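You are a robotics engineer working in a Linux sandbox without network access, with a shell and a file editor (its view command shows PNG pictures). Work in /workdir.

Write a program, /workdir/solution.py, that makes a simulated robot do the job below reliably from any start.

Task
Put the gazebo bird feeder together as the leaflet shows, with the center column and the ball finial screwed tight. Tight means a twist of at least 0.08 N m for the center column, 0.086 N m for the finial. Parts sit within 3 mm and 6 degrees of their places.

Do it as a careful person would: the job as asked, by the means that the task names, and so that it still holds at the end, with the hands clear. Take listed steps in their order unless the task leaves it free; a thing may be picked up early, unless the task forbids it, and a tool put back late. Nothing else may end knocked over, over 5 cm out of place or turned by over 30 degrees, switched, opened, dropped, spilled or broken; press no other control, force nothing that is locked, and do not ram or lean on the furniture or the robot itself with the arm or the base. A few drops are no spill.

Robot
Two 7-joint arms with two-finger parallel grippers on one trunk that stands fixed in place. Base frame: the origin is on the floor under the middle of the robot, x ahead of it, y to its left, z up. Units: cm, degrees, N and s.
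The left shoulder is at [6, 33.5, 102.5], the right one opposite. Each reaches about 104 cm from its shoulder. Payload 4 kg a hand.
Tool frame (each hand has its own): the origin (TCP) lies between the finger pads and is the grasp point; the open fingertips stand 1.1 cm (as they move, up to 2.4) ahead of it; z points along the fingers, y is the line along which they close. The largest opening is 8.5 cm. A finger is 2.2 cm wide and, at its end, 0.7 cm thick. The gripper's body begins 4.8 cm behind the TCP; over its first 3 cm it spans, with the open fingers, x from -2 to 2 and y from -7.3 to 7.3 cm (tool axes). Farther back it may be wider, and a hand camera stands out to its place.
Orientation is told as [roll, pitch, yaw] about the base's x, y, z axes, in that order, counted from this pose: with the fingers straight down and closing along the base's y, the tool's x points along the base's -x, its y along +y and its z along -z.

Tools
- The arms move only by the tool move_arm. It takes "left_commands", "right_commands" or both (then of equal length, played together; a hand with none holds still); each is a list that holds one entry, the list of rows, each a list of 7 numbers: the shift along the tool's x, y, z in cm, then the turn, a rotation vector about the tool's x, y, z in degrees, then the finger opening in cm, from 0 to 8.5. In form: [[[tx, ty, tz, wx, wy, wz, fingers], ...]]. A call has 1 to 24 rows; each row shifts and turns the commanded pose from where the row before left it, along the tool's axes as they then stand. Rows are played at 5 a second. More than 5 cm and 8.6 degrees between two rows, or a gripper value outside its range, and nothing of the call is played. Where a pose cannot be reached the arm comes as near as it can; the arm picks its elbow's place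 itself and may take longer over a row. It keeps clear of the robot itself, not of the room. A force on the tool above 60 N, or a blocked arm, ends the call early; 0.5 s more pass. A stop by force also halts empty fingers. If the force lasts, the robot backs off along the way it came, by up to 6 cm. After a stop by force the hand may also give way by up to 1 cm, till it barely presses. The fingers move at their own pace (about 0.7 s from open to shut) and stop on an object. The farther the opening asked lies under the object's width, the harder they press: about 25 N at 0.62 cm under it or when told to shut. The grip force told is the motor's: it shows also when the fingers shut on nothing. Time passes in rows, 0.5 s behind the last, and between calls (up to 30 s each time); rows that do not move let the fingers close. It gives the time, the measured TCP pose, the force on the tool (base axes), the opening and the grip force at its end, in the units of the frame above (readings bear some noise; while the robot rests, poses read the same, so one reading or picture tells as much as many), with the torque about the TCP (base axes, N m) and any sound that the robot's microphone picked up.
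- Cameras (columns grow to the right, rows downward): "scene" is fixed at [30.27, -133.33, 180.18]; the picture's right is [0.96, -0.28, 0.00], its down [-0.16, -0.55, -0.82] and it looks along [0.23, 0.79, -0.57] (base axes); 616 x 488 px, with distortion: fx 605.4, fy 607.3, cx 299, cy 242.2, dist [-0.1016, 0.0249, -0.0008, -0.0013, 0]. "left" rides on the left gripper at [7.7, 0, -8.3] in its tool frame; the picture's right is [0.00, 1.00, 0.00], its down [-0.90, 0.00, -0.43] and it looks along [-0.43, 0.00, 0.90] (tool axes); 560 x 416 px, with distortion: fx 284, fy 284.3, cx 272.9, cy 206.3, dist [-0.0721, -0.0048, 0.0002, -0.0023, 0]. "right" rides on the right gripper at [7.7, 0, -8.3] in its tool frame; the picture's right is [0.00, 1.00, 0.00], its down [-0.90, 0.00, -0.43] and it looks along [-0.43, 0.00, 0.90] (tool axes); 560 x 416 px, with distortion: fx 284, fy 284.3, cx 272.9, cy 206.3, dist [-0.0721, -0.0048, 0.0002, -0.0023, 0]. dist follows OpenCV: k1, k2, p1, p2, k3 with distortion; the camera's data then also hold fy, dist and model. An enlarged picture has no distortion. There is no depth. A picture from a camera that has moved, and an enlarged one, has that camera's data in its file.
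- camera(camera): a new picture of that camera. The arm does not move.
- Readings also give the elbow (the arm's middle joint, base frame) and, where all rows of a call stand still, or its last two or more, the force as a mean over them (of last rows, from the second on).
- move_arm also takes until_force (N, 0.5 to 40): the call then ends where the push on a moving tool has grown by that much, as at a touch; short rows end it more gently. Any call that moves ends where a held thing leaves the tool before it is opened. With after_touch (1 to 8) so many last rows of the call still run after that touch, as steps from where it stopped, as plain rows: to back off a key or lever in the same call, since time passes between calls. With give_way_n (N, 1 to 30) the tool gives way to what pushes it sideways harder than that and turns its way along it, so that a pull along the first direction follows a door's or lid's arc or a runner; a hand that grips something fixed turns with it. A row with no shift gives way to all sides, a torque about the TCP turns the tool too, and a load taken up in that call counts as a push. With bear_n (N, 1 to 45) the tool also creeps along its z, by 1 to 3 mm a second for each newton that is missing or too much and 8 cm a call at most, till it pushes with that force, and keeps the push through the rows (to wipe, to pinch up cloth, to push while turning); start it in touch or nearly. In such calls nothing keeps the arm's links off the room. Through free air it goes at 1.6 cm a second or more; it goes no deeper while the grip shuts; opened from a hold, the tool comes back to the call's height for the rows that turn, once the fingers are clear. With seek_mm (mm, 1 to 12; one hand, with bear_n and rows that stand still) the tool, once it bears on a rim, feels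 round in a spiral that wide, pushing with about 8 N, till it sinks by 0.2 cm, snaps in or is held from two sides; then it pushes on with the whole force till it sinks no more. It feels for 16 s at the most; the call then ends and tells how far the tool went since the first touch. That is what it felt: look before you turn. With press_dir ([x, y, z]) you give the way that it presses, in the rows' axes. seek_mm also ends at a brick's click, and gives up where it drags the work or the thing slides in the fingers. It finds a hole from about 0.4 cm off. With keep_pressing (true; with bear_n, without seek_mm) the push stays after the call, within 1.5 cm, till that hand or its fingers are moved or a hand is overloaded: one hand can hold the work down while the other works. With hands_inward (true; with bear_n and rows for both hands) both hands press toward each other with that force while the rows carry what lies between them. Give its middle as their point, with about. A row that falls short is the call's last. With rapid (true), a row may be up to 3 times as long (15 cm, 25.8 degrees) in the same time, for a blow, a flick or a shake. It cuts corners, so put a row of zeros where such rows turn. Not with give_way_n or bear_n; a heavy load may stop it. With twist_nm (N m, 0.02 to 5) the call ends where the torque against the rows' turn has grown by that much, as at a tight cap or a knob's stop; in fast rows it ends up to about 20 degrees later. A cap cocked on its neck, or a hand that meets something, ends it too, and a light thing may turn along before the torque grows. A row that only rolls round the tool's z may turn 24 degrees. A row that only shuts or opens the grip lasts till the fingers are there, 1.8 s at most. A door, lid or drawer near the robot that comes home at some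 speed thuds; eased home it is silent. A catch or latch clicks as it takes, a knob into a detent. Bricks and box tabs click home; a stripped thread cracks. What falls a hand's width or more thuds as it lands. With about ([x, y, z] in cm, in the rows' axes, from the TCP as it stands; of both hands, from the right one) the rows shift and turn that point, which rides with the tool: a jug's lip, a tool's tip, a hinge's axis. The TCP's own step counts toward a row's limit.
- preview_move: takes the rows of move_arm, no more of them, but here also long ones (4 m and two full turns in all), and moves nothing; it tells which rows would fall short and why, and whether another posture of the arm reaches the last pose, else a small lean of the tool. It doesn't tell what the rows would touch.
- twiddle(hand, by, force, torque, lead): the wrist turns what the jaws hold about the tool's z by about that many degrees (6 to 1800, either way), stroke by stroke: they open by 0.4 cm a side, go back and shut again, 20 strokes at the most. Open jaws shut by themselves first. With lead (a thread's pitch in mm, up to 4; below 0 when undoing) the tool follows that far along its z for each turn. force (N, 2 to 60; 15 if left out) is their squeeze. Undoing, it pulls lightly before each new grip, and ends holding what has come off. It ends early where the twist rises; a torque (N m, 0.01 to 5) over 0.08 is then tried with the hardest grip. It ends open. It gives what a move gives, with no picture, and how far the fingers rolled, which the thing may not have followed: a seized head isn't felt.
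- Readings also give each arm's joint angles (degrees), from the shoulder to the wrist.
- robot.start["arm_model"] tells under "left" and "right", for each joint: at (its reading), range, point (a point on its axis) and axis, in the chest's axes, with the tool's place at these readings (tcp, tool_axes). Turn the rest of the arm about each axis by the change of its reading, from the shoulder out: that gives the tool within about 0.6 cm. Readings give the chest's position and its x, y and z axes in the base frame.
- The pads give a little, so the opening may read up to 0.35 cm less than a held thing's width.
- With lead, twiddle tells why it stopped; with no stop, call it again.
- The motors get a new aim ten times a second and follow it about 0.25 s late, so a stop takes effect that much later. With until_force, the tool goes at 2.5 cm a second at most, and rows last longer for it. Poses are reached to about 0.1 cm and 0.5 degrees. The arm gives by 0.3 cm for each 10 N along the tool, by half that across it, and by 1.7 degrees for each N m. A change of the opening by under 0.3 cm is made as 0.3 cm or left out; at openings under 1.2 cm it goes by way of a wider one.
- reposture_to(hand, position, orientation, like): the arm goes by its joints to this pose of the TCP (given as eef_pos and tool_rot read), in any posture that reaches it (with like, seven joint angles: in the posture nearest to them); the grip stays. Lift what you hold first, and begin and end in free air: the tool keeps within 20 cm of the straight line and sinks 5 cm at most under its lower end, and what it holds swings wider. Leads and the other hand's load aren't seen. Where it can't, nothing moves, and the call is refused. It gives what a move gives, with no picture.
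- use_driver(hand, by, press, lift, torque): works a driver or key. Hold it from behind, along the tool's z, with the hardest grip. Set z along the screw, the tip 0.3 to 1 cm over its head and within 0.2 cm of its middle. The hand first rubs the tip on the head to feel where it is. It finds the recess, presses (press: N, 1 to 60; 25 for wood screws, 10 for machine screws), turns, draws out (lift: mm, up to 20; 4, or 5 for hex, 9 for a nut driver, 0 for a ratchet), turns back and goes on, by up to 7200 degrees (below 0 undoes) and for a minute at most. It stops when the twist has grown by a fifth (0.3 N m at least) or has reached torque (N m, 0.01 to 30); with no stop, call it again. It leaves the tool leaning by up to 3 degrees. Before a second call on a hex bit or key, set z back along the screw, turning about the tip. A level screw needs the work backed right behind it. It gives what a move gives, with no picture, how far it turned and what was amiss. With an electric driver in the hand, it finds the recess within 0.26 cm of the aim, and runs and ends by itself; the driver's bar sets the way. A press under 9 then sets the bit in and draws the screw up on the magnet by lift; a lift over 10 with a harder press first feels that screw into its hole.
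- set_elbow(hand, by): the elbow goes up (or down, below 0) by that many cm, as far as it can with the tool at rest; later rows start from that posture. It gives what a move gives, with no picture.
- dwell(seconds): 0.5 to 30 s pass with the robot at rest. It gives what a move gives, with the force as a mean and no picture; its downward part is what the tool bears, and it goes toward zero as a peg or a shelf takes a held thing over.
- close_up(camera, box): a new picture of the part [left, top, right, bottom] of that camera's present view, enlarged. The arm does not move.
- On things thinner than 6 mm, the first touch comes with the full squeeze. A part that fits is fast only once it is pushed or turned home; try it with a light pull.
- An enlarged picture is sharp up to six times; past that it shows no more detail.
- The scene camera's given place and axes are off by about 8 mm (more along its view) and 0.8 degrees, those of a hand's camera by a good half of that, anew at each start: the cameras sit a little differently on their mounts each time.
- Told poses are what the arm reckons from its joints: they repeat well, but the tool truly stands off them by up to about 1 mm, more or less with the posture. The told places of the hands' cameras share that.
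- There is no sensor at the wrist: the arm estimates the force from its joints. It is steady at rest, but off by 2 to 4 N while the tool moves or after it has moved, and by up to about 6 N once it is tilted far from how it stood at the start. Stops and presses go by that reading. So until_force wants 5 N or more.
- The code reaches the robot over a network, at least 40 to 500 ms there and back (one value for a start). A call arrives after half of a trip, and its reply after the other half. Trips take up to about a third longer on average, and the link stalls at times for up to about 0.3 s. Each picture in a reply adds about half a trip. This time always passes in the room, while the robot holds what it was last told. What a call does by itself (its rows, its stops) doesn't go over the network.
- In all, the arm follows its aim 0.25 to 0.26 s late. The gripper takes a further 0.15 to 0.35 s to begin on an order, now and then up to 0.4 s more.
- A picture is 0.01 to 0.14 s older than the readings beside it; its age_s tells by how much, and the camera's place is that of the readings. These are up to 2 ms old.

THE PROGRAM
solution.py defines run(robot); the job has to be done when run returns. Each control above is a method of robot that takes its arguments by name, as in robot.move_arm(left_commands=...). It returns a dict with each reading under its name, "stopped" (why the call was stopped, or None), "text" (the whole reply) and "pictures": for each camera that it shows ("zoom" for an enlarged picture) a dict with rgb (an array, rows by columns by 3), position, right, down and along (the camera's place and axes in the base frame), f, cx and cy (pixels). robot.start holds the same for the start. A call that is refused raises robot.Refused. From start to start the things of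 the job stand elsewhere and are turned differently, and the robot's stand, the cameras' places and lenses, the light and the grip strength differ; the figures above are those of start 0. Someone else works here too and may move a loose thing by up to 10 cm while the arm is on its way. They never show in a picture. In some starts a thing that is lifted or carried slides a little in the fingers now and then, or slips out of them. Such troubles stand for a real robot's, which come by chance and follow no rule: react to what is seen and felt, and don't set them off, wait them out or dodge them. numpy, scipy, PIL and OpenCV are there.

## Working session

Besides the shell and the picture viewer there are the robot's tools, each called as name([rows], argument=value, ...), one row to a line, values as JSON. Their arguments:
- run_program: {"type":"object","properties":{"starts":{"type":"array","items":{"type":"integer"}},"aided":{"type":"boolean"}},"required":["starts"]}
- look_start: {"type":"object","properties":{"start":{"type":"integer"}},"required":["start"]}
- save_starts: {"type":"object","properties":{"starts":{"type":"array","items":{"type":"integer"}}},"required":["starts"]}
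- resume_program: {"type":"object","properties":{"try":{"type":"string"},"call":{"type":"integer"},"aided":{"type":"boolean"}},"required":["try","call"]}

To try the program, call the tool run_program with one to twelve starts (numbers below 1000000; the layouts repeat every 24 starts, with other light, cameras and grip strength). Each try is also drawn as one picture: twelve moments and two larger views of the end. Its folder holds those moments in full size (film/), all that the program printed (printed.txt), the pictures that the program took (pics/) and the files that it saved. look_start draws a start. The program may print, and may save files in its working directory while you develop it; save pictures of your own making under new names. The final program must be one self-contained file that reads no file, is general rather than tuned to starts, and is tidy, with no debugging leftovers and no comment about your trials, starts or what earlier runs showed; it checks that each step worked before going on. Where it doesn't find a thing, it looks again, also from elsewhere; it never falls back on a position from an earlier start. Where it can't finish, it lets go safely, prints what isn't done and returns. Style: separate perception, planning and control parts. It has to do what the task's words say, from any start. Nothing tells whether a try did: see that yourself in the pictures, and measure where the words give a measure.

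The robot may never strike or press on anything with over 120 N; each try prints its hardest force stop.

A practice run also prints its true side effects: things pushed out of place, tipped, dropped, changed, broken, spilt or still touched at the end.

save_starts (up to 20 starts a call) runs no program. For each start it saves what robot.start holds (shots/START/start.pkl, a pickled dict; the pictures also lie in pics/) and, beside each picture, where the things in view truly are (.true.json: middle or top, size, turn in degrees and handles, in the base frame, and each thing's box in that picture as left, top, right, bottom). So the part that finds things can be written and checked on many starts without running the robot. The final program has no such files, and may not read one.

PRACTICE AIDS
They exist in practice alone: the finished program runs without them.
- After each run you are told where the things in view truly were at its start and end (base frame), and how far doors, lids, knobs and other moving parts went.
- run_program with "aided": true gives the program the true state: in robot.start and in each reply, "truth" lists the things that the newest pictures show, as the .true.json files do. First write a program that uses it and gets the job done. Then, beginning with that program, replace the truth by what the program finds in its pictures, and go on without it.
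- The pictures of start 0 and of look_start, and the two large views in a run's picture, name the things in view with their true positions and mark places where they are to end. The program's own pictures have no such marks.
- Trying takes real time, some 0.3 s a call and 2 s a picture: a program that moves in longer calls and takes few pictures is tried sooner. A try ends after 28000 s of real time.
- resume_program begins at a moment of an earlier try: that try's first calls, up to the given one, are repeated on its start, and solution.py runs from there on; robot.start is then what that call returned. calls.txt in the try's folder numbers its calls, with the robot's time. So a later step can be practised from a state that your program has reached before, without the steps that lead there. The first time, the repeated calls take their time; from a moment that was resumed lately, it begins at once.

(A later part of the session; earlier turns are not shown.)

```bash
cd /workdir && cat mk.sh && cat dev/tail.py && cat dev/common.py && cat dev/st.py
```

```text
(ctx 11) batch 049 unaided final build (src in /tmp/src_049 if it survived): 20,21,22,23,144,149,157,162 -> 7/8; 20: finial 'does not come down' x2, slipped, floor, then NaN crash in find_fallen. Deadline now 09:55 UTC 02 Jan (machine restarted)
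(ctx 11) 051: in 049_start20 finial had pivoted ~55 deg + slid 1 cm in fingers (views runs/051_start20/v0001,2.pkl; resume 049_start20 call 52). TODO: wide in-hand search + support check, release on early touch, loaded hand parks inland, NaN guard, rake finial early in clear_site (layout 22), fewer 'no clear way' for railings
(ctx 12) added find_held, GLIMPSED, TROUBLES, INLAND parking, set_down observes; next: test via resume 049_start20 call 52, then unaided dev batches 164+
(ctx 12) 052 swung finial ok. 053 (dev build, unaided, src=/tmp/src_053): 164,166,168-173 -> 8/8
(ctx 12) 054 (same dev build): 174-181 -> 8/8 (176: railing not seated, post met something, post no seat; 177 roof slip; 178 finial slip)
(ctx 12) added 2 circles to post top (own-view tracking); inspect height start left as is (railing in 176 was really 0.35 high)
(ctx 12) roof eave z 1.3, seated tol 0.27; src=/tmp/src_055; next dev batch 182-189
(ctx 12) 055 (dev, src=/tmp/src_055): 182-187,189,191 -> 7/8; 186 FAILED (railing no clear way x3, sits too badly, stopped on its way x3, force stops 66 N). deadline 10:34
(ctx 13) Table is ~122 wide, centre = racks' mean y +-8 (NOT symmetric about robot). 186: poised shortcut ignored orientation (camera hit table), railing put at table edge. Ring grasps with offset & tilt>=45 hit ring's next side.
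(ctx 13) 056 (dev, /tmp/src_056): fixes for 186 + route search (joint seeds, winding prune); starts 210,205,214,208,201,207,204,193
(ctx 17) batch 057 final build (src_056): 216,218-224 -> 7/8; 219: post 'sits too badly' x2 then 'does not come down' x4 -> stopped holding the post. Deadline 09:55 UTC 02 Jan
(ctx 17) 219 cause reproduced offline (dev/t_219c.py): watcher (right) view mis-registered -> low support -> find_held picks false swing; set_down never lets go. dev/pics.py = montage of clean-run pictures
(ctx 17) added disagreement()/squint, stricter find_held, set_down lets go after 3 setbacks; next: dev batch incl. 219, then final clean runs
#!/bin/bash
# mk.sh -> final; mk.sh dev [extra.py]
cd /workdir; cat src/[0-9]*.py > solution.py
[ "$1" = dev ] && cat dev/tail.py $2 >> solution.py
python3 -m py_compile solution.py && wc -l solution.py


# ---- dev hooks ----
import pickle, time, traceback
np.set_printoptions(precision=2,suppress=True,linewidth=220)
LOG=open('log.txt','w'); DEV={'n':0,'truth':[],'t0':time.time(),'views':[]}
TRUE={'base':'feeder base','eave ring':'eave ring','roof':'shingle roof','seed tube':'seed tube','post':'gazebo post','railing':'gazebo railing'}
def log(*a): print(*a,file=LOG); LOG.flush()
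def ang(f):
    a,r,p=Rotation.from_matrix(f.R@FINGERS_DOWN).as_euler('ZXY',degrees=True); return f'{a:.0f}/{-p:.1f}/{r:.1f}'
def err(t):
    c=[x for x in DEV['truth'] if x['name']==TRUE.get(t.kind.name)]
    if not c: return ''
    m=t.frame.p+t.frame.z*t.kind.shape.corners[:,2].max()/2
    x=min(c,key=lambda x:length(np.array(x['centre'])-m)); return f"ERR {m-x['centre']} yaw {wrap(t.frame.yaw-x['yaw'],t.kind.period) if t.kind.period else 0:.1f} truetilt {x['tilt']}"
def desc(t): return f'{t.kind.name} {t.frame.p} yaw {t.frame.yaw:.1f} lean {np.degrees(t.frame.z[:2]).round(1)}'
def pack(t): return (t.kind.name,np.array(t.frame.p),np.array(t.frame.R),[pack(r) for r in t.riders])
_call=Rig.call
def call(self,control,**k):
    r=_call(self,control,**k); DEV['n']+=1
    side=k.get('hand') or k.get('camera') or ('left' if 'left_commands' in k else 'right')
    if control=='close_up':
        if r.get('truth'):
            names={t['name'] for t in r['truth']}; DEV['truth']=(DEV['truth'] if DEV.get('last')=='close_up' else [])+r['truth']
        p=dict(r['pictures']['zoom']); p['rgb']=cv2.imencode('.png',p['rgb'])[1]
        pickle.dump(dict(pic=p,side=side,reading={a:b for a,b in self.reading.items() if a.startswith(('left_','right_'))},mounts=dict(self.mounts),truth=r.get('truth'),world=[pack(t) for t in DEV['job'].loose]),open('v%04d.pkl'%DEV['n'],'wb'))
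        log(DEV['n'],'   look',side[0],r['pictures']['zoom']['f'])
    else:
        a=self.arms[side]; extra=[x[:60] for x in r if not x.startswith(('left_','right_','chest')) and x not in('text','truth','pictures','time','stopped') and 'joints allow' not in x and not x.startswith('stopped')]; extra=[(x,str(r.get(x))[:80]) for x in extra]
        rows=k.get(side+'_commands')
        log(DEV['n'],'  ',side[0],f'{len(rows[0])}r' if rows else control,a.tool.p,ang(a.tool),'F',a.reading('contact_force').round(0),'Tz',a.reading('wrist_torque')[2],'g',a.width,round(float(a.reading('grip_force'))),'q',a.reading('joint angles').round().astype(int),'t',r.get('time'),(r['stopped'] or '')[:110].replace('the force on the tool changed by as much as was asked','FORCE').split('; the comm')[0],extra or '')
    DEV['last']=control
    return r
Rig.call=call
_track=track
def track(guesses,views,things):
    before=[g[0].thing.frame for g in guesses]; out=_track(guesses,views,things)
    for g,b in zip(guesses,before):
        t=g[0].thing; log('  track',desc(t),'moved',t.frame.p-b.p,turn_of(t.frame.R@b.R.T).round(1),'sup',[('%.2f/%d'%support(t.family,[v],things)) for v in views],err(t))
    return out
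def traced(cls,name):
    f=getattr(cls,name)
    def g(self,*a,**k):
        txt=[]
        for x in a:
            if isinstance(x,Transfer): txt.append(f'{x.side} {desc(x.part)} pick {ang(x.pick)} place {x.place.p} {ang(x.place)} cost {x.cost:.1f}')
            if isinstance(x,Step): txt.append(x.kind.name)
            if isinstance(x,Thing): txt.append(desc(x))
        if name=='fit_part': txt.append(self.step.kind.name)
        log('#',name,*txt,'| call',DEV['n'],'real %.0f'%(time.time()-DEV['t0']))
        if name in('fit_part','screw','make_room','recover'):
            pickle.dump(dict(world=[pack(t) for t in self.loose],missing=[pack(t) for t in self.missing],part=next((i for i,t in enumerate(families(self.loose+self.missing)) if t is self.part),None),origin=self.origin is not None and (np.array(self.origin.p),np.array(self.origin.R)),setbacks=self.setbacks,arms={s:(a.opening,a.load is not None,next(((k.name,i) for k,gs in GRASPS.items() for i,x in enumerate(gs) if x is a.grasp),None)) for s,a in self.arms.items()},mounts=self.arms['left'].rig.mounts,steps=[next(i for i,s in enumerate(STEPS) if s is x) for x in self.steps]),open('s%04d.pkl'%DEV['n'],'wb'))
        out=f(self,*a,**k)
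        if name=='inspect': o=self.seat.inverse()*self.part.frame; log('  INSPECT',self.part.kind.name,o.p.round(3).tolist(),turn_of(o.R).round(1))
        return out
    setattr(cls,name,g)
for n in ('survey','make_room','approach','rake','insert','screw','fit_part','set_aside','put_down','recover','take_stock','inspect'):
    if hasattr(Job,n): traced(Job,n)
_mi=Mishap.__init__
def mi(self,*a):
    _mi(self,*a); log('!!! MISHAP',*a,'| call',DEV['n']); k=('m',len(DEV['job'].steps)); DEV[k]=DEV.get(k,0)+1
    if DEV[k]>6: raise RuntimeError('dev abort')
_seated=Job.seated
def seated(self,part):
    out=_seated(self,part)
    if any(a.load is part for a in self.arms.values()): o=self.seat.inverse()*self.part.frame; log('  TRY',self.part.kind.name,o.p,wrap(o.yaw,60).round(1),np.degrees(o.z[:2]).round(1),out)
    return out
Job.seated=seated
Mishap.__init__=mi
def restore(job,state):
    K={k.name:k for k in (BASE,COLUMN,TUBE,RAILING,POST,RING,ROOF,FINIAL,RAILING_RACK,POST_RACK,LEAFLET)}
    def un(x):
        t=Thing(K[x[0]],Frame(x[1],x[2])); t.riders=[un(r) for r in x[3]]; return t
    job.loose=[un(x) for x in state['world']]; job.arms['left'].rig.mounts.update(state['mounts']); job.steps=[STEPS[i] for i in state['steps']]
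    job.missing=[un(x) for x in state['missing']]; every=families(job.loose+job.missing); job.base=next(t for t in every if t.kind is BASE)
    job.part=None if state['part'] is None else every[state['part']]; job.origin=Frame(*state['origin']) if state['origin'] else None; job.setbacks=state['setbacks']
    job.strays={t for t in job.loose if t is job.part}; job.fitted=dict(zip(job.base.riders,STEPS))
    for s,(o,l,g) in state['arms'].items():
        a=job.arms[s]; a.opening=o; a.load=job.part if l else None; a.grasp=g and GRASPS[K[g[0]]][g[1]]
_find=find
def find(thing,views,things):
    out=_find(thing,views,things); log('  find',desc(thing),out,err(thing)); return out
_ff=find_fallen
def find_fallen(thing,*a):
    DEV['quiet']=1; out=_ff(thing,*a); DEV['quiet']=0; log('  fallen',desc(thing),'tilt %.0f sup %.2f'%(arccos(thing.frame.z[2]),out),err(thing),'| call',DEV['n']); return out
_confirm=confirm
def confirm(thing,views,things):
    out=_confirm(thing,views,things); DEV.get('quiet') or log('  confirm',desc(thing),'%.2f/%d'%out,err(thing)); return out
RESUME=None
def run(robot):
    job=DEV['job']=Job(robot)
    try:
        if RESUME: RESUME(job)
        else: job.run()
    except Exception:
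        log(traceback.format_exc()); print(traceback.format_exc()[-400:])
    log('end real %.0f'%(time.time()-DEV['t0']))
import os; os.environ['OMP_NUM_THREADS']='1'; os.environ['OPENBLAS_NUM_THREADS']='1'
import glob,pickle,time,sys
for fn in sorted(glob.glob(os.environ.get('SRC','/workdir/src')+'/[0-8]*.py')): exec(compile(open(fn).read(),fn,'exec'))
from PIL import Image
np.set_printoptions(precision=2,suppress=True,linewidth=200)
def hands_of(r):
    return [Thing(hand_kind(round(min(8.5,r[s+'_grip_width']),1)),Frame(r[s+'_eef_pos'],Rotation.from_euler('xyz',r[s+'_tool_rot'],degrees=True).as_matrix()@np.diag([-1.,1,-1]))) for s in('left','right')]
def overlay(views,members,things,out='/workdir/m1.png',cols=3,scale=1):
    ims=[]
    for v in views:
        P,T=v.edges_of(members,things); im=cv2.resize(np.clip(v.rgb,0,255).astype(np.uint8),None,fx=scale,fy=scale,interpolation=cv2.INTER_CUBIC)
        if len(P):
            _,off,st,noise=v.nearest_edges(P,T,0.1); ok=(abs(off)<2.2*noise)&(st>.15)&(v.edginess(P,T,.1)>.1)
            for u,o in zip((v.project(P)[0]+.5)*scale-.5,ok): cv2.circle(im,(int(u[0]*16),int(u[1]*16)),10,(0,255,255) if o else (255,0,0),-1,cv2.LINE_AA,4)
        ims.append(Image.fromarray(im))
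    W=max(m.width for m in ims);H=max(m.height for m in ims); cols=min(cols,len(ims))
    o=Image.new('RGB',(W*cols,H*((len(ims)+cols-1)//cols)))
    for i,m in enumerate(ims): o.paste(m,((i%cols)*W,(i//cols)*H))
    o.save(out)
TRUE={'base':'feeder base','eave ring':'eave ring','roof':'shingle roof','seed tube':'seed tube','post':'gazebo post','railing':'gazebo railing'}
def err(t,truth):
    c=[x for x in truth if x['name']==TRUE.get(t.kind.name)]
    if not c: return None
    x=min(c,key=lambda x:length(np.array(x['centre'])-t.middle)); return np.r_[(t.frame.p-x['centre'])[:2],wrap(t.frame.yaw-x['yaw'],t.kind.period) if t.kind.period else 0]
KINDS={k.name:k for k in (BASE,COLUMN,TUBE,RAILING,POST,RING,ROOF,FINIAL,RAILING_RACK,POST_RACK,LEAFLET)}
def unpack(x):
    t=Thing(KINDS[x[0]],Frame(x[1],x[2])); t.riders=[unpack(r) for r in x[3]]; return t
def load_view(fn,mounts=None):
    d=pickle.load(open(fn,'rb')); p=dict(d['pic']); p['rgb']=cv2.imdecode(p['rgb'],-1)
    v=View(p,d['side'],mounts or d['mounts'],hands_of(d['reading'])); v.data=d
    return v,[unpack(x) for x in d['world']]
# st.py state.pkl extra.py : dev build with a saved job state
import sys,subprocess,pickle
open('/tmp/extra_full.py','w').write('STATE=pickle.loads(%r)\n'%open(sys.argv[1],'rb').read()+(open(sys.argv[2]).read() if len(sys.argv)>2 else 'def RESUME(job):\n    restore(job,STATE); job.assemble()\n'))
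subprocess.run(['/workdir/mk.sh','dev','/tmp/extra_full.py'])
```

```bash
cd /workdir && grep -nE '^#|MISHAP|fallen|INSPECT' runs/059_start230/log.txt | cut -c1-230 | head -120
```

```text
1:# survey | call 0 real 0
60:# take_stock | call 36 real 215
78:# make_room | call 36 real 302
79:# set_aside finial [58.19  6.86 75.77] yaw -54.8 lean [-46.7 -33. ] | call 36 real 334
80:# approach left finial [58.19  6.86 75.77] yaw -54.8 lean [-46.7 -33. ] pick -145/-34.2/-0.0 place [ 65.69 -36.86  77.77] -75/60.0/-0.0 cost 5.0 | call 36 real 363
109:# approach left base [71.56  3.88 73.86] yaw 30.0 lean [-0.  0.] pick 30/15.0/-0.0 place [60.09  6.11 77.43] 35/15.0/0.0 cost 0.0 | call 62 real 435
126:# fit_part center column | call 77 real 459
127:# approach left center column [58.44 33.16 74.49] yaw -98.2 lean [-0. -0.] pick -38/15.0/0.0 place [63.46  1.97 92.94] -40/15.0/0.0 cost 0.2 | call 77 real 460
142:# insert | call 90 real 489
159:# screw | call 101 real 510
161:# inspect | call 102 real 512
165:  INSPECT center column [-0.014, 0.001, 0.478] [-0.1  0.1  0.6]
202:# inspect | call 140 real 595
206:  INSPECT center column [0.006, 0.028, 0.197] [ 0.   0.  -0.1]
227:# inspect | call 162 real 644
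231:  INSPECT center column [-0.002, 0.02, 0.05] [-0.1  0.   0.7]
252:# inspect | call 184 real 693
256:  INSPECT center column [0.012, 0.038, 0.046] [0.  0.  0.8]
277:# inspect | call 206 real 741
281:  INSPECT center column [-0.008, -0.001, 0.022] [-0.1  0.1  0.8]
302:# inspect | call 228 real 793
306:  INSPECT center column [0.019, 0.029, 0.033] [-0.  -0.   0.2]
307:# fit_part seed tube | call 230 real 797
308:# approach left seed tube [86.24  4.75 73.9 ] yaw 2.7 lean [-0. -0.] pick 123/-55.0/-0.0 place [63.6   0.48 83.01] 90/-55.0/-0.0 cost 1.8 | call 230 real 798
325:# insert | call 245 real 830
334:!!! MISHAP the seed tube met something on its way down | call 251
335:# recover | call 251 real 847
350:# take_stock | call 265 real 891
358:# fit_part seed tube | call 265 real 894
363:# insert | call 268 real 908
368:!!! MISHAP the seed tube sits too badly in the fingers | call 270
369:# recover | call 270 real 915
386:# take_stock | call 286 real 963
394:# put_down | call 286 real 964
403:# fit_part seed tube | call 293 real 983
404:# approach left seed tube [62.01 48.84 76.8 ] yaw -0.0 lean [  0.  -57.3] pick 90/30.0/0.0 place [63.69  1.05 83.03] 90/-60.0/-0.0 cost 1.5 | call 293 real 984
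423:# insert | call 310 real 1027
441:# inspect | call 322 real 1060
446:  INSPECT seed tube [0.003, -0.001, 0.042] [-0.2 -0.1 -0. ]
447:# fit_part railing | call 324 real 1064
448:# make_room | call 324 real 1064
449:# approach left base [63.61  0.24 73.87] yaw 15.2 lean [-0.  0.] pick -30/15.0/-0.0 place [61.48  2.27 92.95] -15/15.0/0.0 cost 0.0 | call 324 real 1072
465:# approach right railing [ 58.82 -24.21  74.55] yaw -81.8 lean [ 0. -0.] pick 98/47.0/0.0 place [62.76  8.76 80.6 ] -30/47.0/0.0 cost 3.7 | call 338 real 1102
497:# insert | call 368 real 1179
614:# inspect | call 446 real 1399
619:  INSPECT railing [-0.02, 0.056, 0.022] [-0.1 -0.  -0.4]
620:# fit_part railing | call 448 real 1403
621:# approach left railing [ 52.68 -12.48  74.51] yaw -81.8 lean [ 0. -0.] pick 98/-47.0/0.0 place [56.69  5.95 80.6 ] -150/-47.0/0.0 cost 2.8 | call 448 real 1403
645:!!! MISHAP the railing slipped out of the fingers | call 470
646:# recover | call 470 real 1457
680:# take_stock | call 503 real 1508
691:  fallen railing [68.65 17.16 73.95] yaw 149.5 lean [0. 0.] tilt 0 sup 0.67  | call 503
728:  fallen railing [68.69 17.19 73.93] yaw 149.5 lean [0. 0.] tilt 0 sup 0.89  | call 539
729:# fit_part railing | call 539 real 1676
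730:# approach left railing [ 53.56 -18.66  74.54] yaw -81.9 lean [0. 0.] pick 98/-40.0/0.0 place [56.76  6.08 80.67] -150/-40.0/0.0 cost 4.3 | call 539 real 1677
754:# insert | call 561 real 1761
781:# inspect | call 579 real 1804
786:  INSPECT railing [0.0, -0.025, -0.031] [-0.2  0.1  0.4]
787:# fit_part railing | call 581 real 1809
788:# approach right railing [ 57.89 -18.14  74.54] yaw -82.0 lean [0. 0.] pick 98/40.0/0.0 place [55.55 -0.22 80.68] 90/40.0/-0.0 cost 3.4 | call 581 real 1809
815:# insert | call 606 real 1854
877:# inspect | call 647 real 1964
882:  INSPECT railing [0.036, -0.042, 0.036] [-0.4  0.1 -0.2]
883:# fit_part railing | call 649 real 1967
884:# approach right railing [ 54.46 -24.81  74.52] yaw -82.0 lean [0. 0.] pick 98/-40.0/0.0 place [56.94 -2.81 80.62] 151/-40.0/0.0 cost 2.7 | call 649 real 1967
899:# insert | call 662 real 1994
925:# inspect | call 679 real 2040
930:  INSPECT railing [-0.01, -0.005, 0.029] [-0.2 -0.1  0.1]
931:# fit_part railing | call 681 real 2045
932:# approach left railing [ 57.15 -12.    74.54] yaw -82.2 lean [0. 0.] pick -82/33.0/-0.0 place [63.35 -4.85 80.78] 30/33.0/-0.1 cost 5.5 | call 681 real 2045
963:# insert | call 710 real 2101
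980:# inspect | call 721 real 2128
985:  INSPECT railing [-0.004, -0.03, -0.015] [-0.1 -0.1 -0.2]
986:# fit_part railing | call 723 real 2131
987:# make_room | call 723 real 2131
988:# set_aside railing [68.69 17.19 73.93] yaw 149.5 lean [0. 0.] | call 723 real 2136
989:!!! MISHAP no hand can bring the railing to its seat | call 723
990:# recover | call 723 real 2136
1021:# take_stock | call 753 real 2183
1030:# fit_part railing | call 753 real 2185
1031:# make_room | call 753 real 2185
1032:# set_aside railing [68.64 17.17 73.9 ] yaw 149.4 lean [0. 0.] | call 753 real 2190
1033:!!! MISHAP no hand can bring the railing to its seat | call 753
1034:# recover | call 753 real 2190
1062:# take_stock | call 780 real 2232
1071:# fit_part railing | call 780 real 2234
1072:# make_room | call 780 real 2235
1073:# set_aside railing [68.66 17.17 73.87] yaw 149.4 lean [0. 0.] | call 780 real 2240
1074:!!! MISHAP no hand can bring the railing to its seat | call 780
1075:# recover | call 780 real 2240
1102:# take_stock | call 806 real 2284
1111:# fit_part railing | call 806 real 2286
1112:# make_room | call 806 real 2286
1113:# set_aside railing [68.67 17.18 73.85] yaw 149.5 lean [0. 0.] | call 806 real 2291
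1114:!!! MISHAP no hand can bring the railing to its seat | call 806
1115:# recover | call 806 real 2291
1139:# take_stock | call 829 real 2335
1148:# fit_part railing | call 829 real 2337
1149:# make_room | call 829 real 2337
1150:# set_aside railing [68.65 17.18 73.83] yaw 149.4 lean [0. 0.] | call 829 real 2343
1151:!!! MISHAP no hand can bring the railing to its seat | call 829
1152:# recover | call 829 real 2343
1176:# take_stock | call 852 real 2385
1185:# fit_part railing | call 852 real 2387
1186:# make_room | call 852 real 2387
1187:# set_aside railing [68.67 17.18 73.82] yaw 149.3 lean [0. 0.] | call 852 real 2392
1188:!!! MISHAP no hand can bring the railing to its seat | call 852
1189:# recover | call 852 real 2392
1214:# take_stock | call 876 real 2435
1223:# fit_part railing | call 876 real 2437
1224:# make_room | call 876 real 2437
1225:# set_aside railing [68.66 17.2  73.8 ] yaw 149.5 lean [0. 0.] | call 876 real 2442
1226:!!! MISHAP no hand can bring the railing to its seat | call 876
```

```bash
cd /workdir && cat src/50_job.py
```

```text
# ======================================================================================================
# The job
# ======================================================================================================

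LOOKOUTS = [[((64, 16, 102), 85, 5), ((58, 16, 112), 0, 27), ((60, 10, 102), -135, 5)],
            [((52, 34, 103), -100, 5), ((72, 34, 104), 20, 30), ((68, 4, 104), -30, 30)]]
NUDGES = [np.zeros(3)] * 2 + [*(0.08 * heading(np.array([0, 180, 90, 270]))), *(0.16 * heading(SIX_WAYS + 30))]
SEEN, GLIMPSED = 0.45, 0.3
ATTEMPTS = 7
TROUBLES = (Mishap, ValueError, LookupError)


class Job:
    """Knows where everything is, and puts the feeder together step by step.

    A thing is loose, rides in a rack or on the base, or is missing. Strays are parts that have left their first
    place, so that they may have come to lie any way.
    """

    def __init__(self, robot):
        self.arms = Rig(robot).arms
        self.missing = [Thing(kind, Frame())
                        for kind in (BASE, RING, ROOF, RAILING_RACK, POST_RACK, TUBE, FINIAL, LEAFLET)]
        self.base = self.missing[0]
        self.loose, self.strays = [], set()
        self.steps, self.fitted = list(STEPS), {}
        self.part = self.origin = None
        self.setbacks = 0

    @property
    def things(self):
        return families(self.loose)

    @property
    def step(self):
        return self.steps[0]

    @property
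    def seat(self):
        return self.base.frame * self.step.seat

    def spare(self, kind):
        return [thing for thing in self.things if thing.kind is kind and thing not in self.base.riders]

    def carrier(self, part):
        return next(thing for thing in self.loose + self.missing if part in thing.family)

    def single_out(self, part):
        """Count the part as a thing of its own, no longer as a rider."""
        self.strays.add(part)
        if self.carrier(part) is not part:
            self.carrier(part).riders.remove(part)
            self.loose.append(part)

    # Looking

    def look_around(self, lookouts):
        views, lowest = [], self.seat.out(self.step.kind.shape.corners)[:, 2].max() + 5
        for side, arm in self.arms.items():
            if not arm.load:
                home = tool_frame(parked(side).p, 0)
                for (x, y, z), azimuth, tilt in lookouts:
                    if azimuth < 0 < arm.tool.yaw * SIDES[side] - 90:
                        arm.glide(home, 4.5)
                    arm.glide(tool_frame((x, y * SIDES[side], max(z, lowest)), azimuth * SIDES[side], tilt), 4.5)
                    views.append(arm.look())
                arm.glide(home, 4.5)
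                arm.park(self.things)
        return views

    def look_closely(self, thing):
        """Views of a thing and of what lies around it, from all sides."""
        views, things = [], self.things + [thing]
        for side, arm in self.arms.items():
            if not arm.load:
                for lookout in plan_tour(side, thing, [view.camera.p for view in views], things, arm.other.limbs):
                    arm.travel(lookout, things)
                    views.append(arm.look(np.vstack([thing.skin + shift for shift in polygon(7, 0)])))
                arm.park(things)
        return [view for view in views if view]

    def survey(self):
        """Calibrate the cameras and find the kit."""
        for arm in self.arms.values():
            arm.reposture()
        views = self.look_around(LOOKOUTS[0])
        calibrate(views)
        self.take_stock(views)

    def take_stock(self, views):
        """See which things are still in their places, and look for the others, also from elsewhere."""
        resting = [thing for thing in self.loose if all(thing is not arm.load for arm in self.arms.values())]
        for thing in resting:
            share, count = confirm(thing, views, self.things)
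            if self.may_have_fallen(thing) or share < SEEN and (count > 30 or thing is self.part):
                self.loose.remove(thing)
                self.missing.append(thing)
        if not self.find_missing(views) and not self.find_missing(views + self.look_around(LOOKOUTS[1])):
            self.strays.update(thing for thing in resting if thing in self.missing and not thing.kind.contents)
            raise Mishap(f"the {self.missing[0].kind.name} is nowhere to be seen")
        rider = self.lost_rider(views)
        if rider:
            if rider in self.fitted:
                self.steps.insert(0, self.fitted.pop(rider))
            self.single_out(rider)
            self.take_stock(views)

    def lost_rider(self, views):
        """The part in work if it has left its rack, or one of those fitted last that has left its seat, or None."""
        if self.part and self.part not in self.loose and support([self.part], views, self.things)[0] < GLIMPSED:
            return self.part
        for part in [part for part in self.base.riders if part.kind is self.base.riders[-1].kind]:
            share, count = support([part], views, self.things)
            if share < 0.2 and count > 100:
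                return part
        return None

    def may_have_fallen(self, thing):
        return thing in self.strays and thing is not self.base and (thing is self.part or thing in self.missing)

    def find_missing(self, views):
        for thing in sorted(self.missing, key=lambda thing: (self.may_have_fallen(thing), -len(thing.skin))):
            last_seen = thing.frame
            share = find(thing, views, self.things)
            if self.may_have_fallen(thing):
                share = self.trace(thing, last_seen, views)
            if share >= SEEN:
                self.missing.remove(thing)
                self.loose.append(thing)
            else:
                thing.move_to(last_seen)
        return not self.missing

    def trace(self, part, start, views):
        """Find out how a part has landed: roughly from the views, and then from close by. Gives its support."""
        hints, overviews = [part.frame, start], views[::len(LOOKOUTS[0])]
        if part is self.part:
            hints += [self.origin, self.seat, self.seat.shifted(UP * self.step.thread)]
        if find_fallen(part, start, hints, views, self.things) < SEEN:
            part.move_to(start.shifted(UP * -headroom(part.kind.shape, start)))
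        return find_fallen(part, start, hints, self.look_closely(part) + overviews, self.things)

    def observe(self, arm):
        """Views of the base and the part in work: from the working hand, and from the other where it sees them.

        The other hand looks from afar, so its view is shifted to agree with the working hand's about the base.
        """
        watcher = arm.other
        lookout = plan_lookout(watcher.side, watcher.tool, self.part, self.things + [arm.hand], arm.limbs)
        if lookout is not None:
            watcher.glide(lookout)
        points = skins([self.part] + self.base.family)
        close, distant = arm.look(points), watcher.look(points)
        if distant:
            distant.shift(watcher.squint)
        if close and distant:
            gap = disagreement(self.base, [close, distant], self.things)
            distant.shift(gap)
            watcher.squint += gap
        return [view for view in (close, distant) if view]

    def track_base(self, views, *guesses):
        track([(Guess.resting(self.base, 0.15, 1), Guess.resting(self.base, 0.8, 12)), *guesses], views, self.things)
        if support(self.base.family, views, self.things)[0] < SEEN:
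            raise Mishap("the base is not where it was")

    def measure(self, arm):
        """See how the held part stands to the base."""
        views = self.observe(arm)
        self.track_base(views, arm.load_guesses)
        if find_held(arm.load, arm.tool, views, self.things) < GLIMPSED:
            raise Mishap(f"the {arm.load.kind.name} sits oddly in the fingers")

    def inspect(self, arm):
        """See that the part stands over its seat, and give how high."""
        part, views = self.part, self.observe(arm)
        height = part.frame.p[2] - self.seat.p[2]
        self.track_base(views)
        part.move_to(self.seat.shifted(UP * height))
        upright = Guess(part, part.frame, (0.06, 0.06, 0.3, 0.4, 0.4, 1))
        if self.step.thread:
            search(upright, views, self.things)
        else:
            track([(upright, Guess(part, part.frame, (0.2, 0.2, 0.6, 3, 3, 3)))], views, self.things)
        if support([part], views, self.things)[0] < GLIMPSED or not self.seated(part):
            raise Mishap(f"the {part.kind.name} does not sit in its place")
        return part.frame.p[2] - self.seat.p[2]

    def seated(self, part):
        """Whether the part sits in the present step's seat, or on its thread if it has one."""
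        offset = self.seat.inverse() * part.frame
        return max(length(offset.p[:2]), abs(offset.p[2])) < 0.27 + self.step.thread and arccos(offset.z[2]) < 5

    # Handling

    def approach(self, transfer):
        """Go to a part, look where exactly it is, and bring the fingers to it."""
        arm, part = self.arms[transfer.side], transfer.part
        carrier, hold = self.carrier(part), part.frame.inverse() * transfer.pick
        self.part, self.origin, self.setbacks = part, part.frame, 0
        arm.other.park(self.things)
        arm.opening = transfer.grasp.opening
        arm.travel(transfer.pick * STAND_OFF, self.things)
        arm.raise_elbow()
        views = [arm.look(np.vstack([part.skin, near(skins(carrier.family), part.middle, 9)]))]
        track([(Guess.resting(carrier, 0.15, 1), Guess.resting(carrier, 0.8, 6))], views, self.things)
        if support(carrier.family, views, self.things)[0] < SEEN:
            raise Mishap(f"the {part.kind.name} is not where it was")
        arm.close_in(part.frame * hold, transfer.grasp)
        return arm

    def take(self, transfer):
        part, hold = transfer.part, transfer.part.frame.inverse() * transfer.pick
        arm = self.approach(transfer)
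        if not arm.grip():
            raise Mishap(f"the fingers did not close on the {part.kind.name}")
        self.single_out(part)
        miss = arm.tool.inverse() * part.frame * hold
        part.move_to(arm.tool * Frame(miss.p * (1, 0, 1), turn(turn_of(miss.R) * Y_AXIS)) * hold.inverse())
        arm.load = part
        return arm

    def placing(self, arm, goal, rise):
        place = plan_place(arm.side, arm.tool, arm.load, arm.grasp, goal, rise, self.things)
        if place is None:
            raise Mishap(f"the {arm.load.kind.name} sits too badly in the fingers")
        return place

    def carry(self, arm, place, rise):
        arm.travel(place.shifted(UP * rise), self.things)
        arm.raise_elbow()

    def fetch(self, transfer, rise):
        arm = self.take(transfer)
        arm.glide(arm.tool.shifted(UP * LIFT), 0.7)
        self.carry(arm, transfer.place, rise)
        return arm

    def set_down(self, arm, goal):
        """Lower the held part onto the table, and leave it there. One that keeps touching early is left even so."""
        part, known = arm.load, True
        if part is not self.base:
            views = self.observe(arm)
            track([arm.load_guesses], views, self.things)
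            known = find_held(part, arm.tool, views, self.things) > GLIMPSED
            self.carry(arm, self.placing(arm, goal, LIFT), LIFT)
        place = self.placing(arm, goal, 0).shifted(UP * -0.1)
        early = not (arm.feel(place, 7, 0.3) or arm.feel(place, 7, 0.3)) and arm.tool.p[2] > place.p[2] + 1
        if early and known and self.setbacks < 3:
            raise Mishap(f"the {part.kind.name} does not come down onto the table")
        arm.leave()
        part.move_to(goal)
        if early or not known:
            raise Mishap(f"the {part.kind.name} may have come down any way")

    def put_down(self, arm):
        goal = plan_put_down(arm.side, arm.tool, arm.load, arm.grasp, self.things)
        if goal is None:
            raise Mishap(f"there is no room to put the {arm.load.kind.name} down")
        self.carry(arm, self.placing(arm, goal, LIFT), LIFT)
        self.set_down(arm, goal)

    def insert(self, arm):
        """Lower the held part onto its seat, looking again and trying a hair aside where it catches."""
        part, step = arm.load, self.step
        poise = step.engage + 0.7
        self.measure(arm)
        place = self.placing(arm, self.seat, step.entry)
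        arm.travel(place.shifted(UP * step.entry), self.things)
        for height in (step.entry - 0.6, poise):
            station = place.shifted(UP * height)
            if not (arm.feel(station, 8) or arm.feel(station, 6)):
                raise Mishap(f"the {part.kind.name} met something on its way down")
        for nudge in NUDGES:
            self.measure(arm)
            place = self.placing(arm, self.seat, step.entry).shifted(nudge)
            foot = (place * arm.tool.inverse() * part.frame).p
            arm.glide(place.shifted(UP * (poise - 0.15)), 0.4)
            arm.glide(arm.tool.shifted(foot + UP * (step.engage + 0.2) - part.frame.p), 0.2)
            arm.feel(arm.tool.shifted(foot - UP * 0.25 - part.frame.p), 6, 0.15)
            if self.seated(part):
                return arm.leave()
            arm.glide(arm.tool.shifted(UP * max(poise + foot[2] - part.frame.p[2], 0.7)), 0.4)
        raise Mishap(f"the {part.kind.name} does not go into its seat")

    def screw(self):
        """Turn the part down in rounds, until it has had its due turns and has given three signs of being tight.

        A sign is a round on the seat that takes it no deeper, or that takes the twist asked for more than the first.
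        """
        step, plan = self.step, plan_strokes(self.part, self.things)
        if plan is None:
            raise Mishap(f"no hand can turn the {step.kind.name}")
        side, grasp, hold, sweep = plan
        arm = self.arms[side]
        arm.other.park(self.things)
        arm.opening = grasp.opening
        self.carry(arm, Frame(self.part.frame.p) * spin(-sweep) * hold * STAND_OFF, 0)
        height, turns, due, signs, torques = self.inspect(arm), 0, 0, 0, []
        while turns < step.turns + 8:
            axis, far = Frame(self.seat.p + UP * height), height > 0.25
            if far or not turns:
                due = turns + step.turns * height / step.thread + 1
            strokes = round((720 if far else 360) / sweep)
            arm.close_in(axis * spin(-sweep) * hold, grasp)
            torques.append(arm.wind(axis, hold, sweep, strokes))
            arm.leave()
            turns += strokes * sweep / 360
            before, height = height, self.inspect(arm)
            if height < 0.2:
                signs += int(before - height < 0.04) + int(torques[-1] - torques[0] > step.twist)
            if signs >= 3 and turns >= due:
                return
        raise Mishap(f"the {step.kind.name} does not screw down")

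    # The order of work

    def make_room(self):
        """Shift the base to where the arms reach it well, with the finial out of its way."""
        shift = plan_site(self.base, self.steps, [t for t in self.things if t.kind is not FINIAL])
        cleared = self.clear_site(shift.goal if shift else self.base.frame)
        if not cleared:
            shift = plan_site(self.base, self.steps, self.things)
        if shift:
            arm = self.take(shift)
            arm.glide(arm.tool.shifted(UP * 0.6), 0.3)
            arm.glide((shift.goal * self.base.frame.inverse() * arm.tool).shifted(UP * 0.6), 1.0)
            self.set_down(arm, shift.goal)
            if not cleared:
                self.clear_site(shift.goal)

    def clear_site(self, site):
        """Set the finial aside if the base would meet it on its way to the site or hem it in. Tells if it is clear."""
        last, (finial,) = STEPS[-1], self.spare(FINIAL)
        swept = [Thing(BASE, frame) for frame in between(self.base.frame, site, 3)]
        later = swept + [t for t in self.things if t is not finial and t not in self.base.family] \
            + [Thing(step.kind, site * step.seat) for step in STEPS[:-1]]
        direct = clearance(FINIAL.shape, finial.frame[None], skins(swept))[0] > 2.5 \
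            and plan_step([last], site, later, [finial])
        if direct and direct.cost < 4:
            return True
        return self.set_aside(finial, site * last.seat, last.entry, later) or bool(direct)

    def set_aside(self, part, goal, rise, later, limit=np.inf):
        transfer = plan_aside(part, goal, rise, self.things, later, limit)
        if transfer:
            self.set_down(self.fetch(transfer, LIFT), transfer.goal)
        return bool(transfer)

    def rake(self, part):
        """Draw a fallen part into the open, and see where it has come to rest. Tells whether that could be tried."""
        transfer = plan_rake(part, self.things)
        if transfer:
            arm = self.approach(transfer)
            start = arm.tool
            self.single_out(part)
            arm.feel(start.shifted(transfer.place.p - transfer.pick.p), 12, 0.3)
            part.move(Frame(arm.tool.p - start.p))
            self.recover()
        return bool(transfer)

    def lay_anew(self, part, direct=None):
        """Bring a part to where it is easier to fetch than by the direct transfer. Tells whether it could be tried."""
        if toppled(part) and not at_hand(part, self.things):
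            return self.rake(part)
        others = [thing for thing in self.things if thing is not part]
        return self.set_aside(part, self.seat, self.step.entry, others, direct.cost - 1 if direct else np.inf)

    def plan_fetch(self):
        """How to fetch the next part, a stray first. Where that is hard, it is laid anew or the base is shifted."""
        parts = self.spare(self.step.kind)
        for part in [part for part in parts if part in self.strays]:
            for tries_left in (2, 1, 0):
                transfer = plan_step(self.steps[:1], self.base.frame, self.things, [part])
                easy = transfer and transfer.cost < 5
                if easy or not (tries_left and toppled(part) and self.lay_anew(part, transfer)):
                    break
            if transfer:
                return transfer
        for limit, remedy in ((7, self.make_room), (np.inf, lambda: self.lay_anew(parts[0])), (np.inf, None)):
            transfer = plan_step(self.steps, self.base.frame, self.things, parts)
            if transfer and transfer.cost < limit:
                return transfer
            if remedy:
                remedy()
        raise Mishap(f"no hand can bring the {self.step.kind.name} to its seat")

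    def fit_part(self):
        """Bring the next part to its seat, screw it down if it has a thread, and see that it sits there."""
        step, sitting = self.step, [part for part in self.spare(self.step.kind) if self.seated(part)]
        arm = next((arm for arm in self.arms.values() if arm.load), self.arms["left"])
        if arm.load:
            self.carry(arm, self.placing(arm, self.seat, step.entry), step.entry)
        elif sitting:
            self.part = sitting[0]
        else:
            arm = self.fetch(self.plan_fetch(), step.entry)
        if arm.load:
            self.insert(arm)
        if step.turns:
            self.screw()
        else:
            self.inspect(arm)
        self.part.move_to(self.seat)
        self.loose.remove(self.part)
        self.base.riders.append(self.part)
        self.fitted[self.part] = self.steps.pop(0)
        self.part = None

    def withdraw(self):
        """Bring both hands up and out of the way. A part that is only being carried stays in its hand."""
        for arm in sorted(self.arms.values(), key=lambda arm: arm.tool.p[2]):
            if arm.grasp and arm.load in (None, self.base):
                arm.leave()
            arm.rise()
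            arm.park(self.things)

    def recover(self):
        """After a mishap: withdraw, see where everything is now, and put down a part that gives trouble again."""
        self.withdraw()
        self.take_stock(self.look_around(LOOKOUTS[0]))
        self.setbacks += 1
        for arm in self.arms.values():
            if arm.load and (self.setbacks > 1 or arm.load.kind is not self.step.kind):
                self.put_down(arm)

    def persist(self, action):
        for attempt in range(1, ATTEMPTS + 1):
            try:
                if attempt > 1:
                    self.recover()
                return action()
            except TROUBLES as trouble:
                if attempt == ATTEMPTS:
                    raise
                print(f"Looking again, as {trouble}.")

    def assemble(self):
        while self.steps:
            self.persist(self.fit_part)

    def stand_clear(self):
        """End with empty hands, away from the work."""
        for _ in range(5):
            self.setbacks += 1
            with contextlib.suppress(*TROUBLES):
                self.withdraw()
                for arm in self.arms.values():
                    if arm.load:
                        self.put_down(arm)
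                        self.withdraw()
                return

    def run(self):
        try:
            self.persist(self.survey)
            self.persist(self.make_room)
            self.assemble()
            print("The bird feeder is put together.")
        except TROUBLES as trouble:
            print(f"Stopped, as {trouble}. Not done: {', '.join(step.kind.name for step in self.steps)}.")
        self.stand_clear()


def run(robot):
    Job(robot).run()
```

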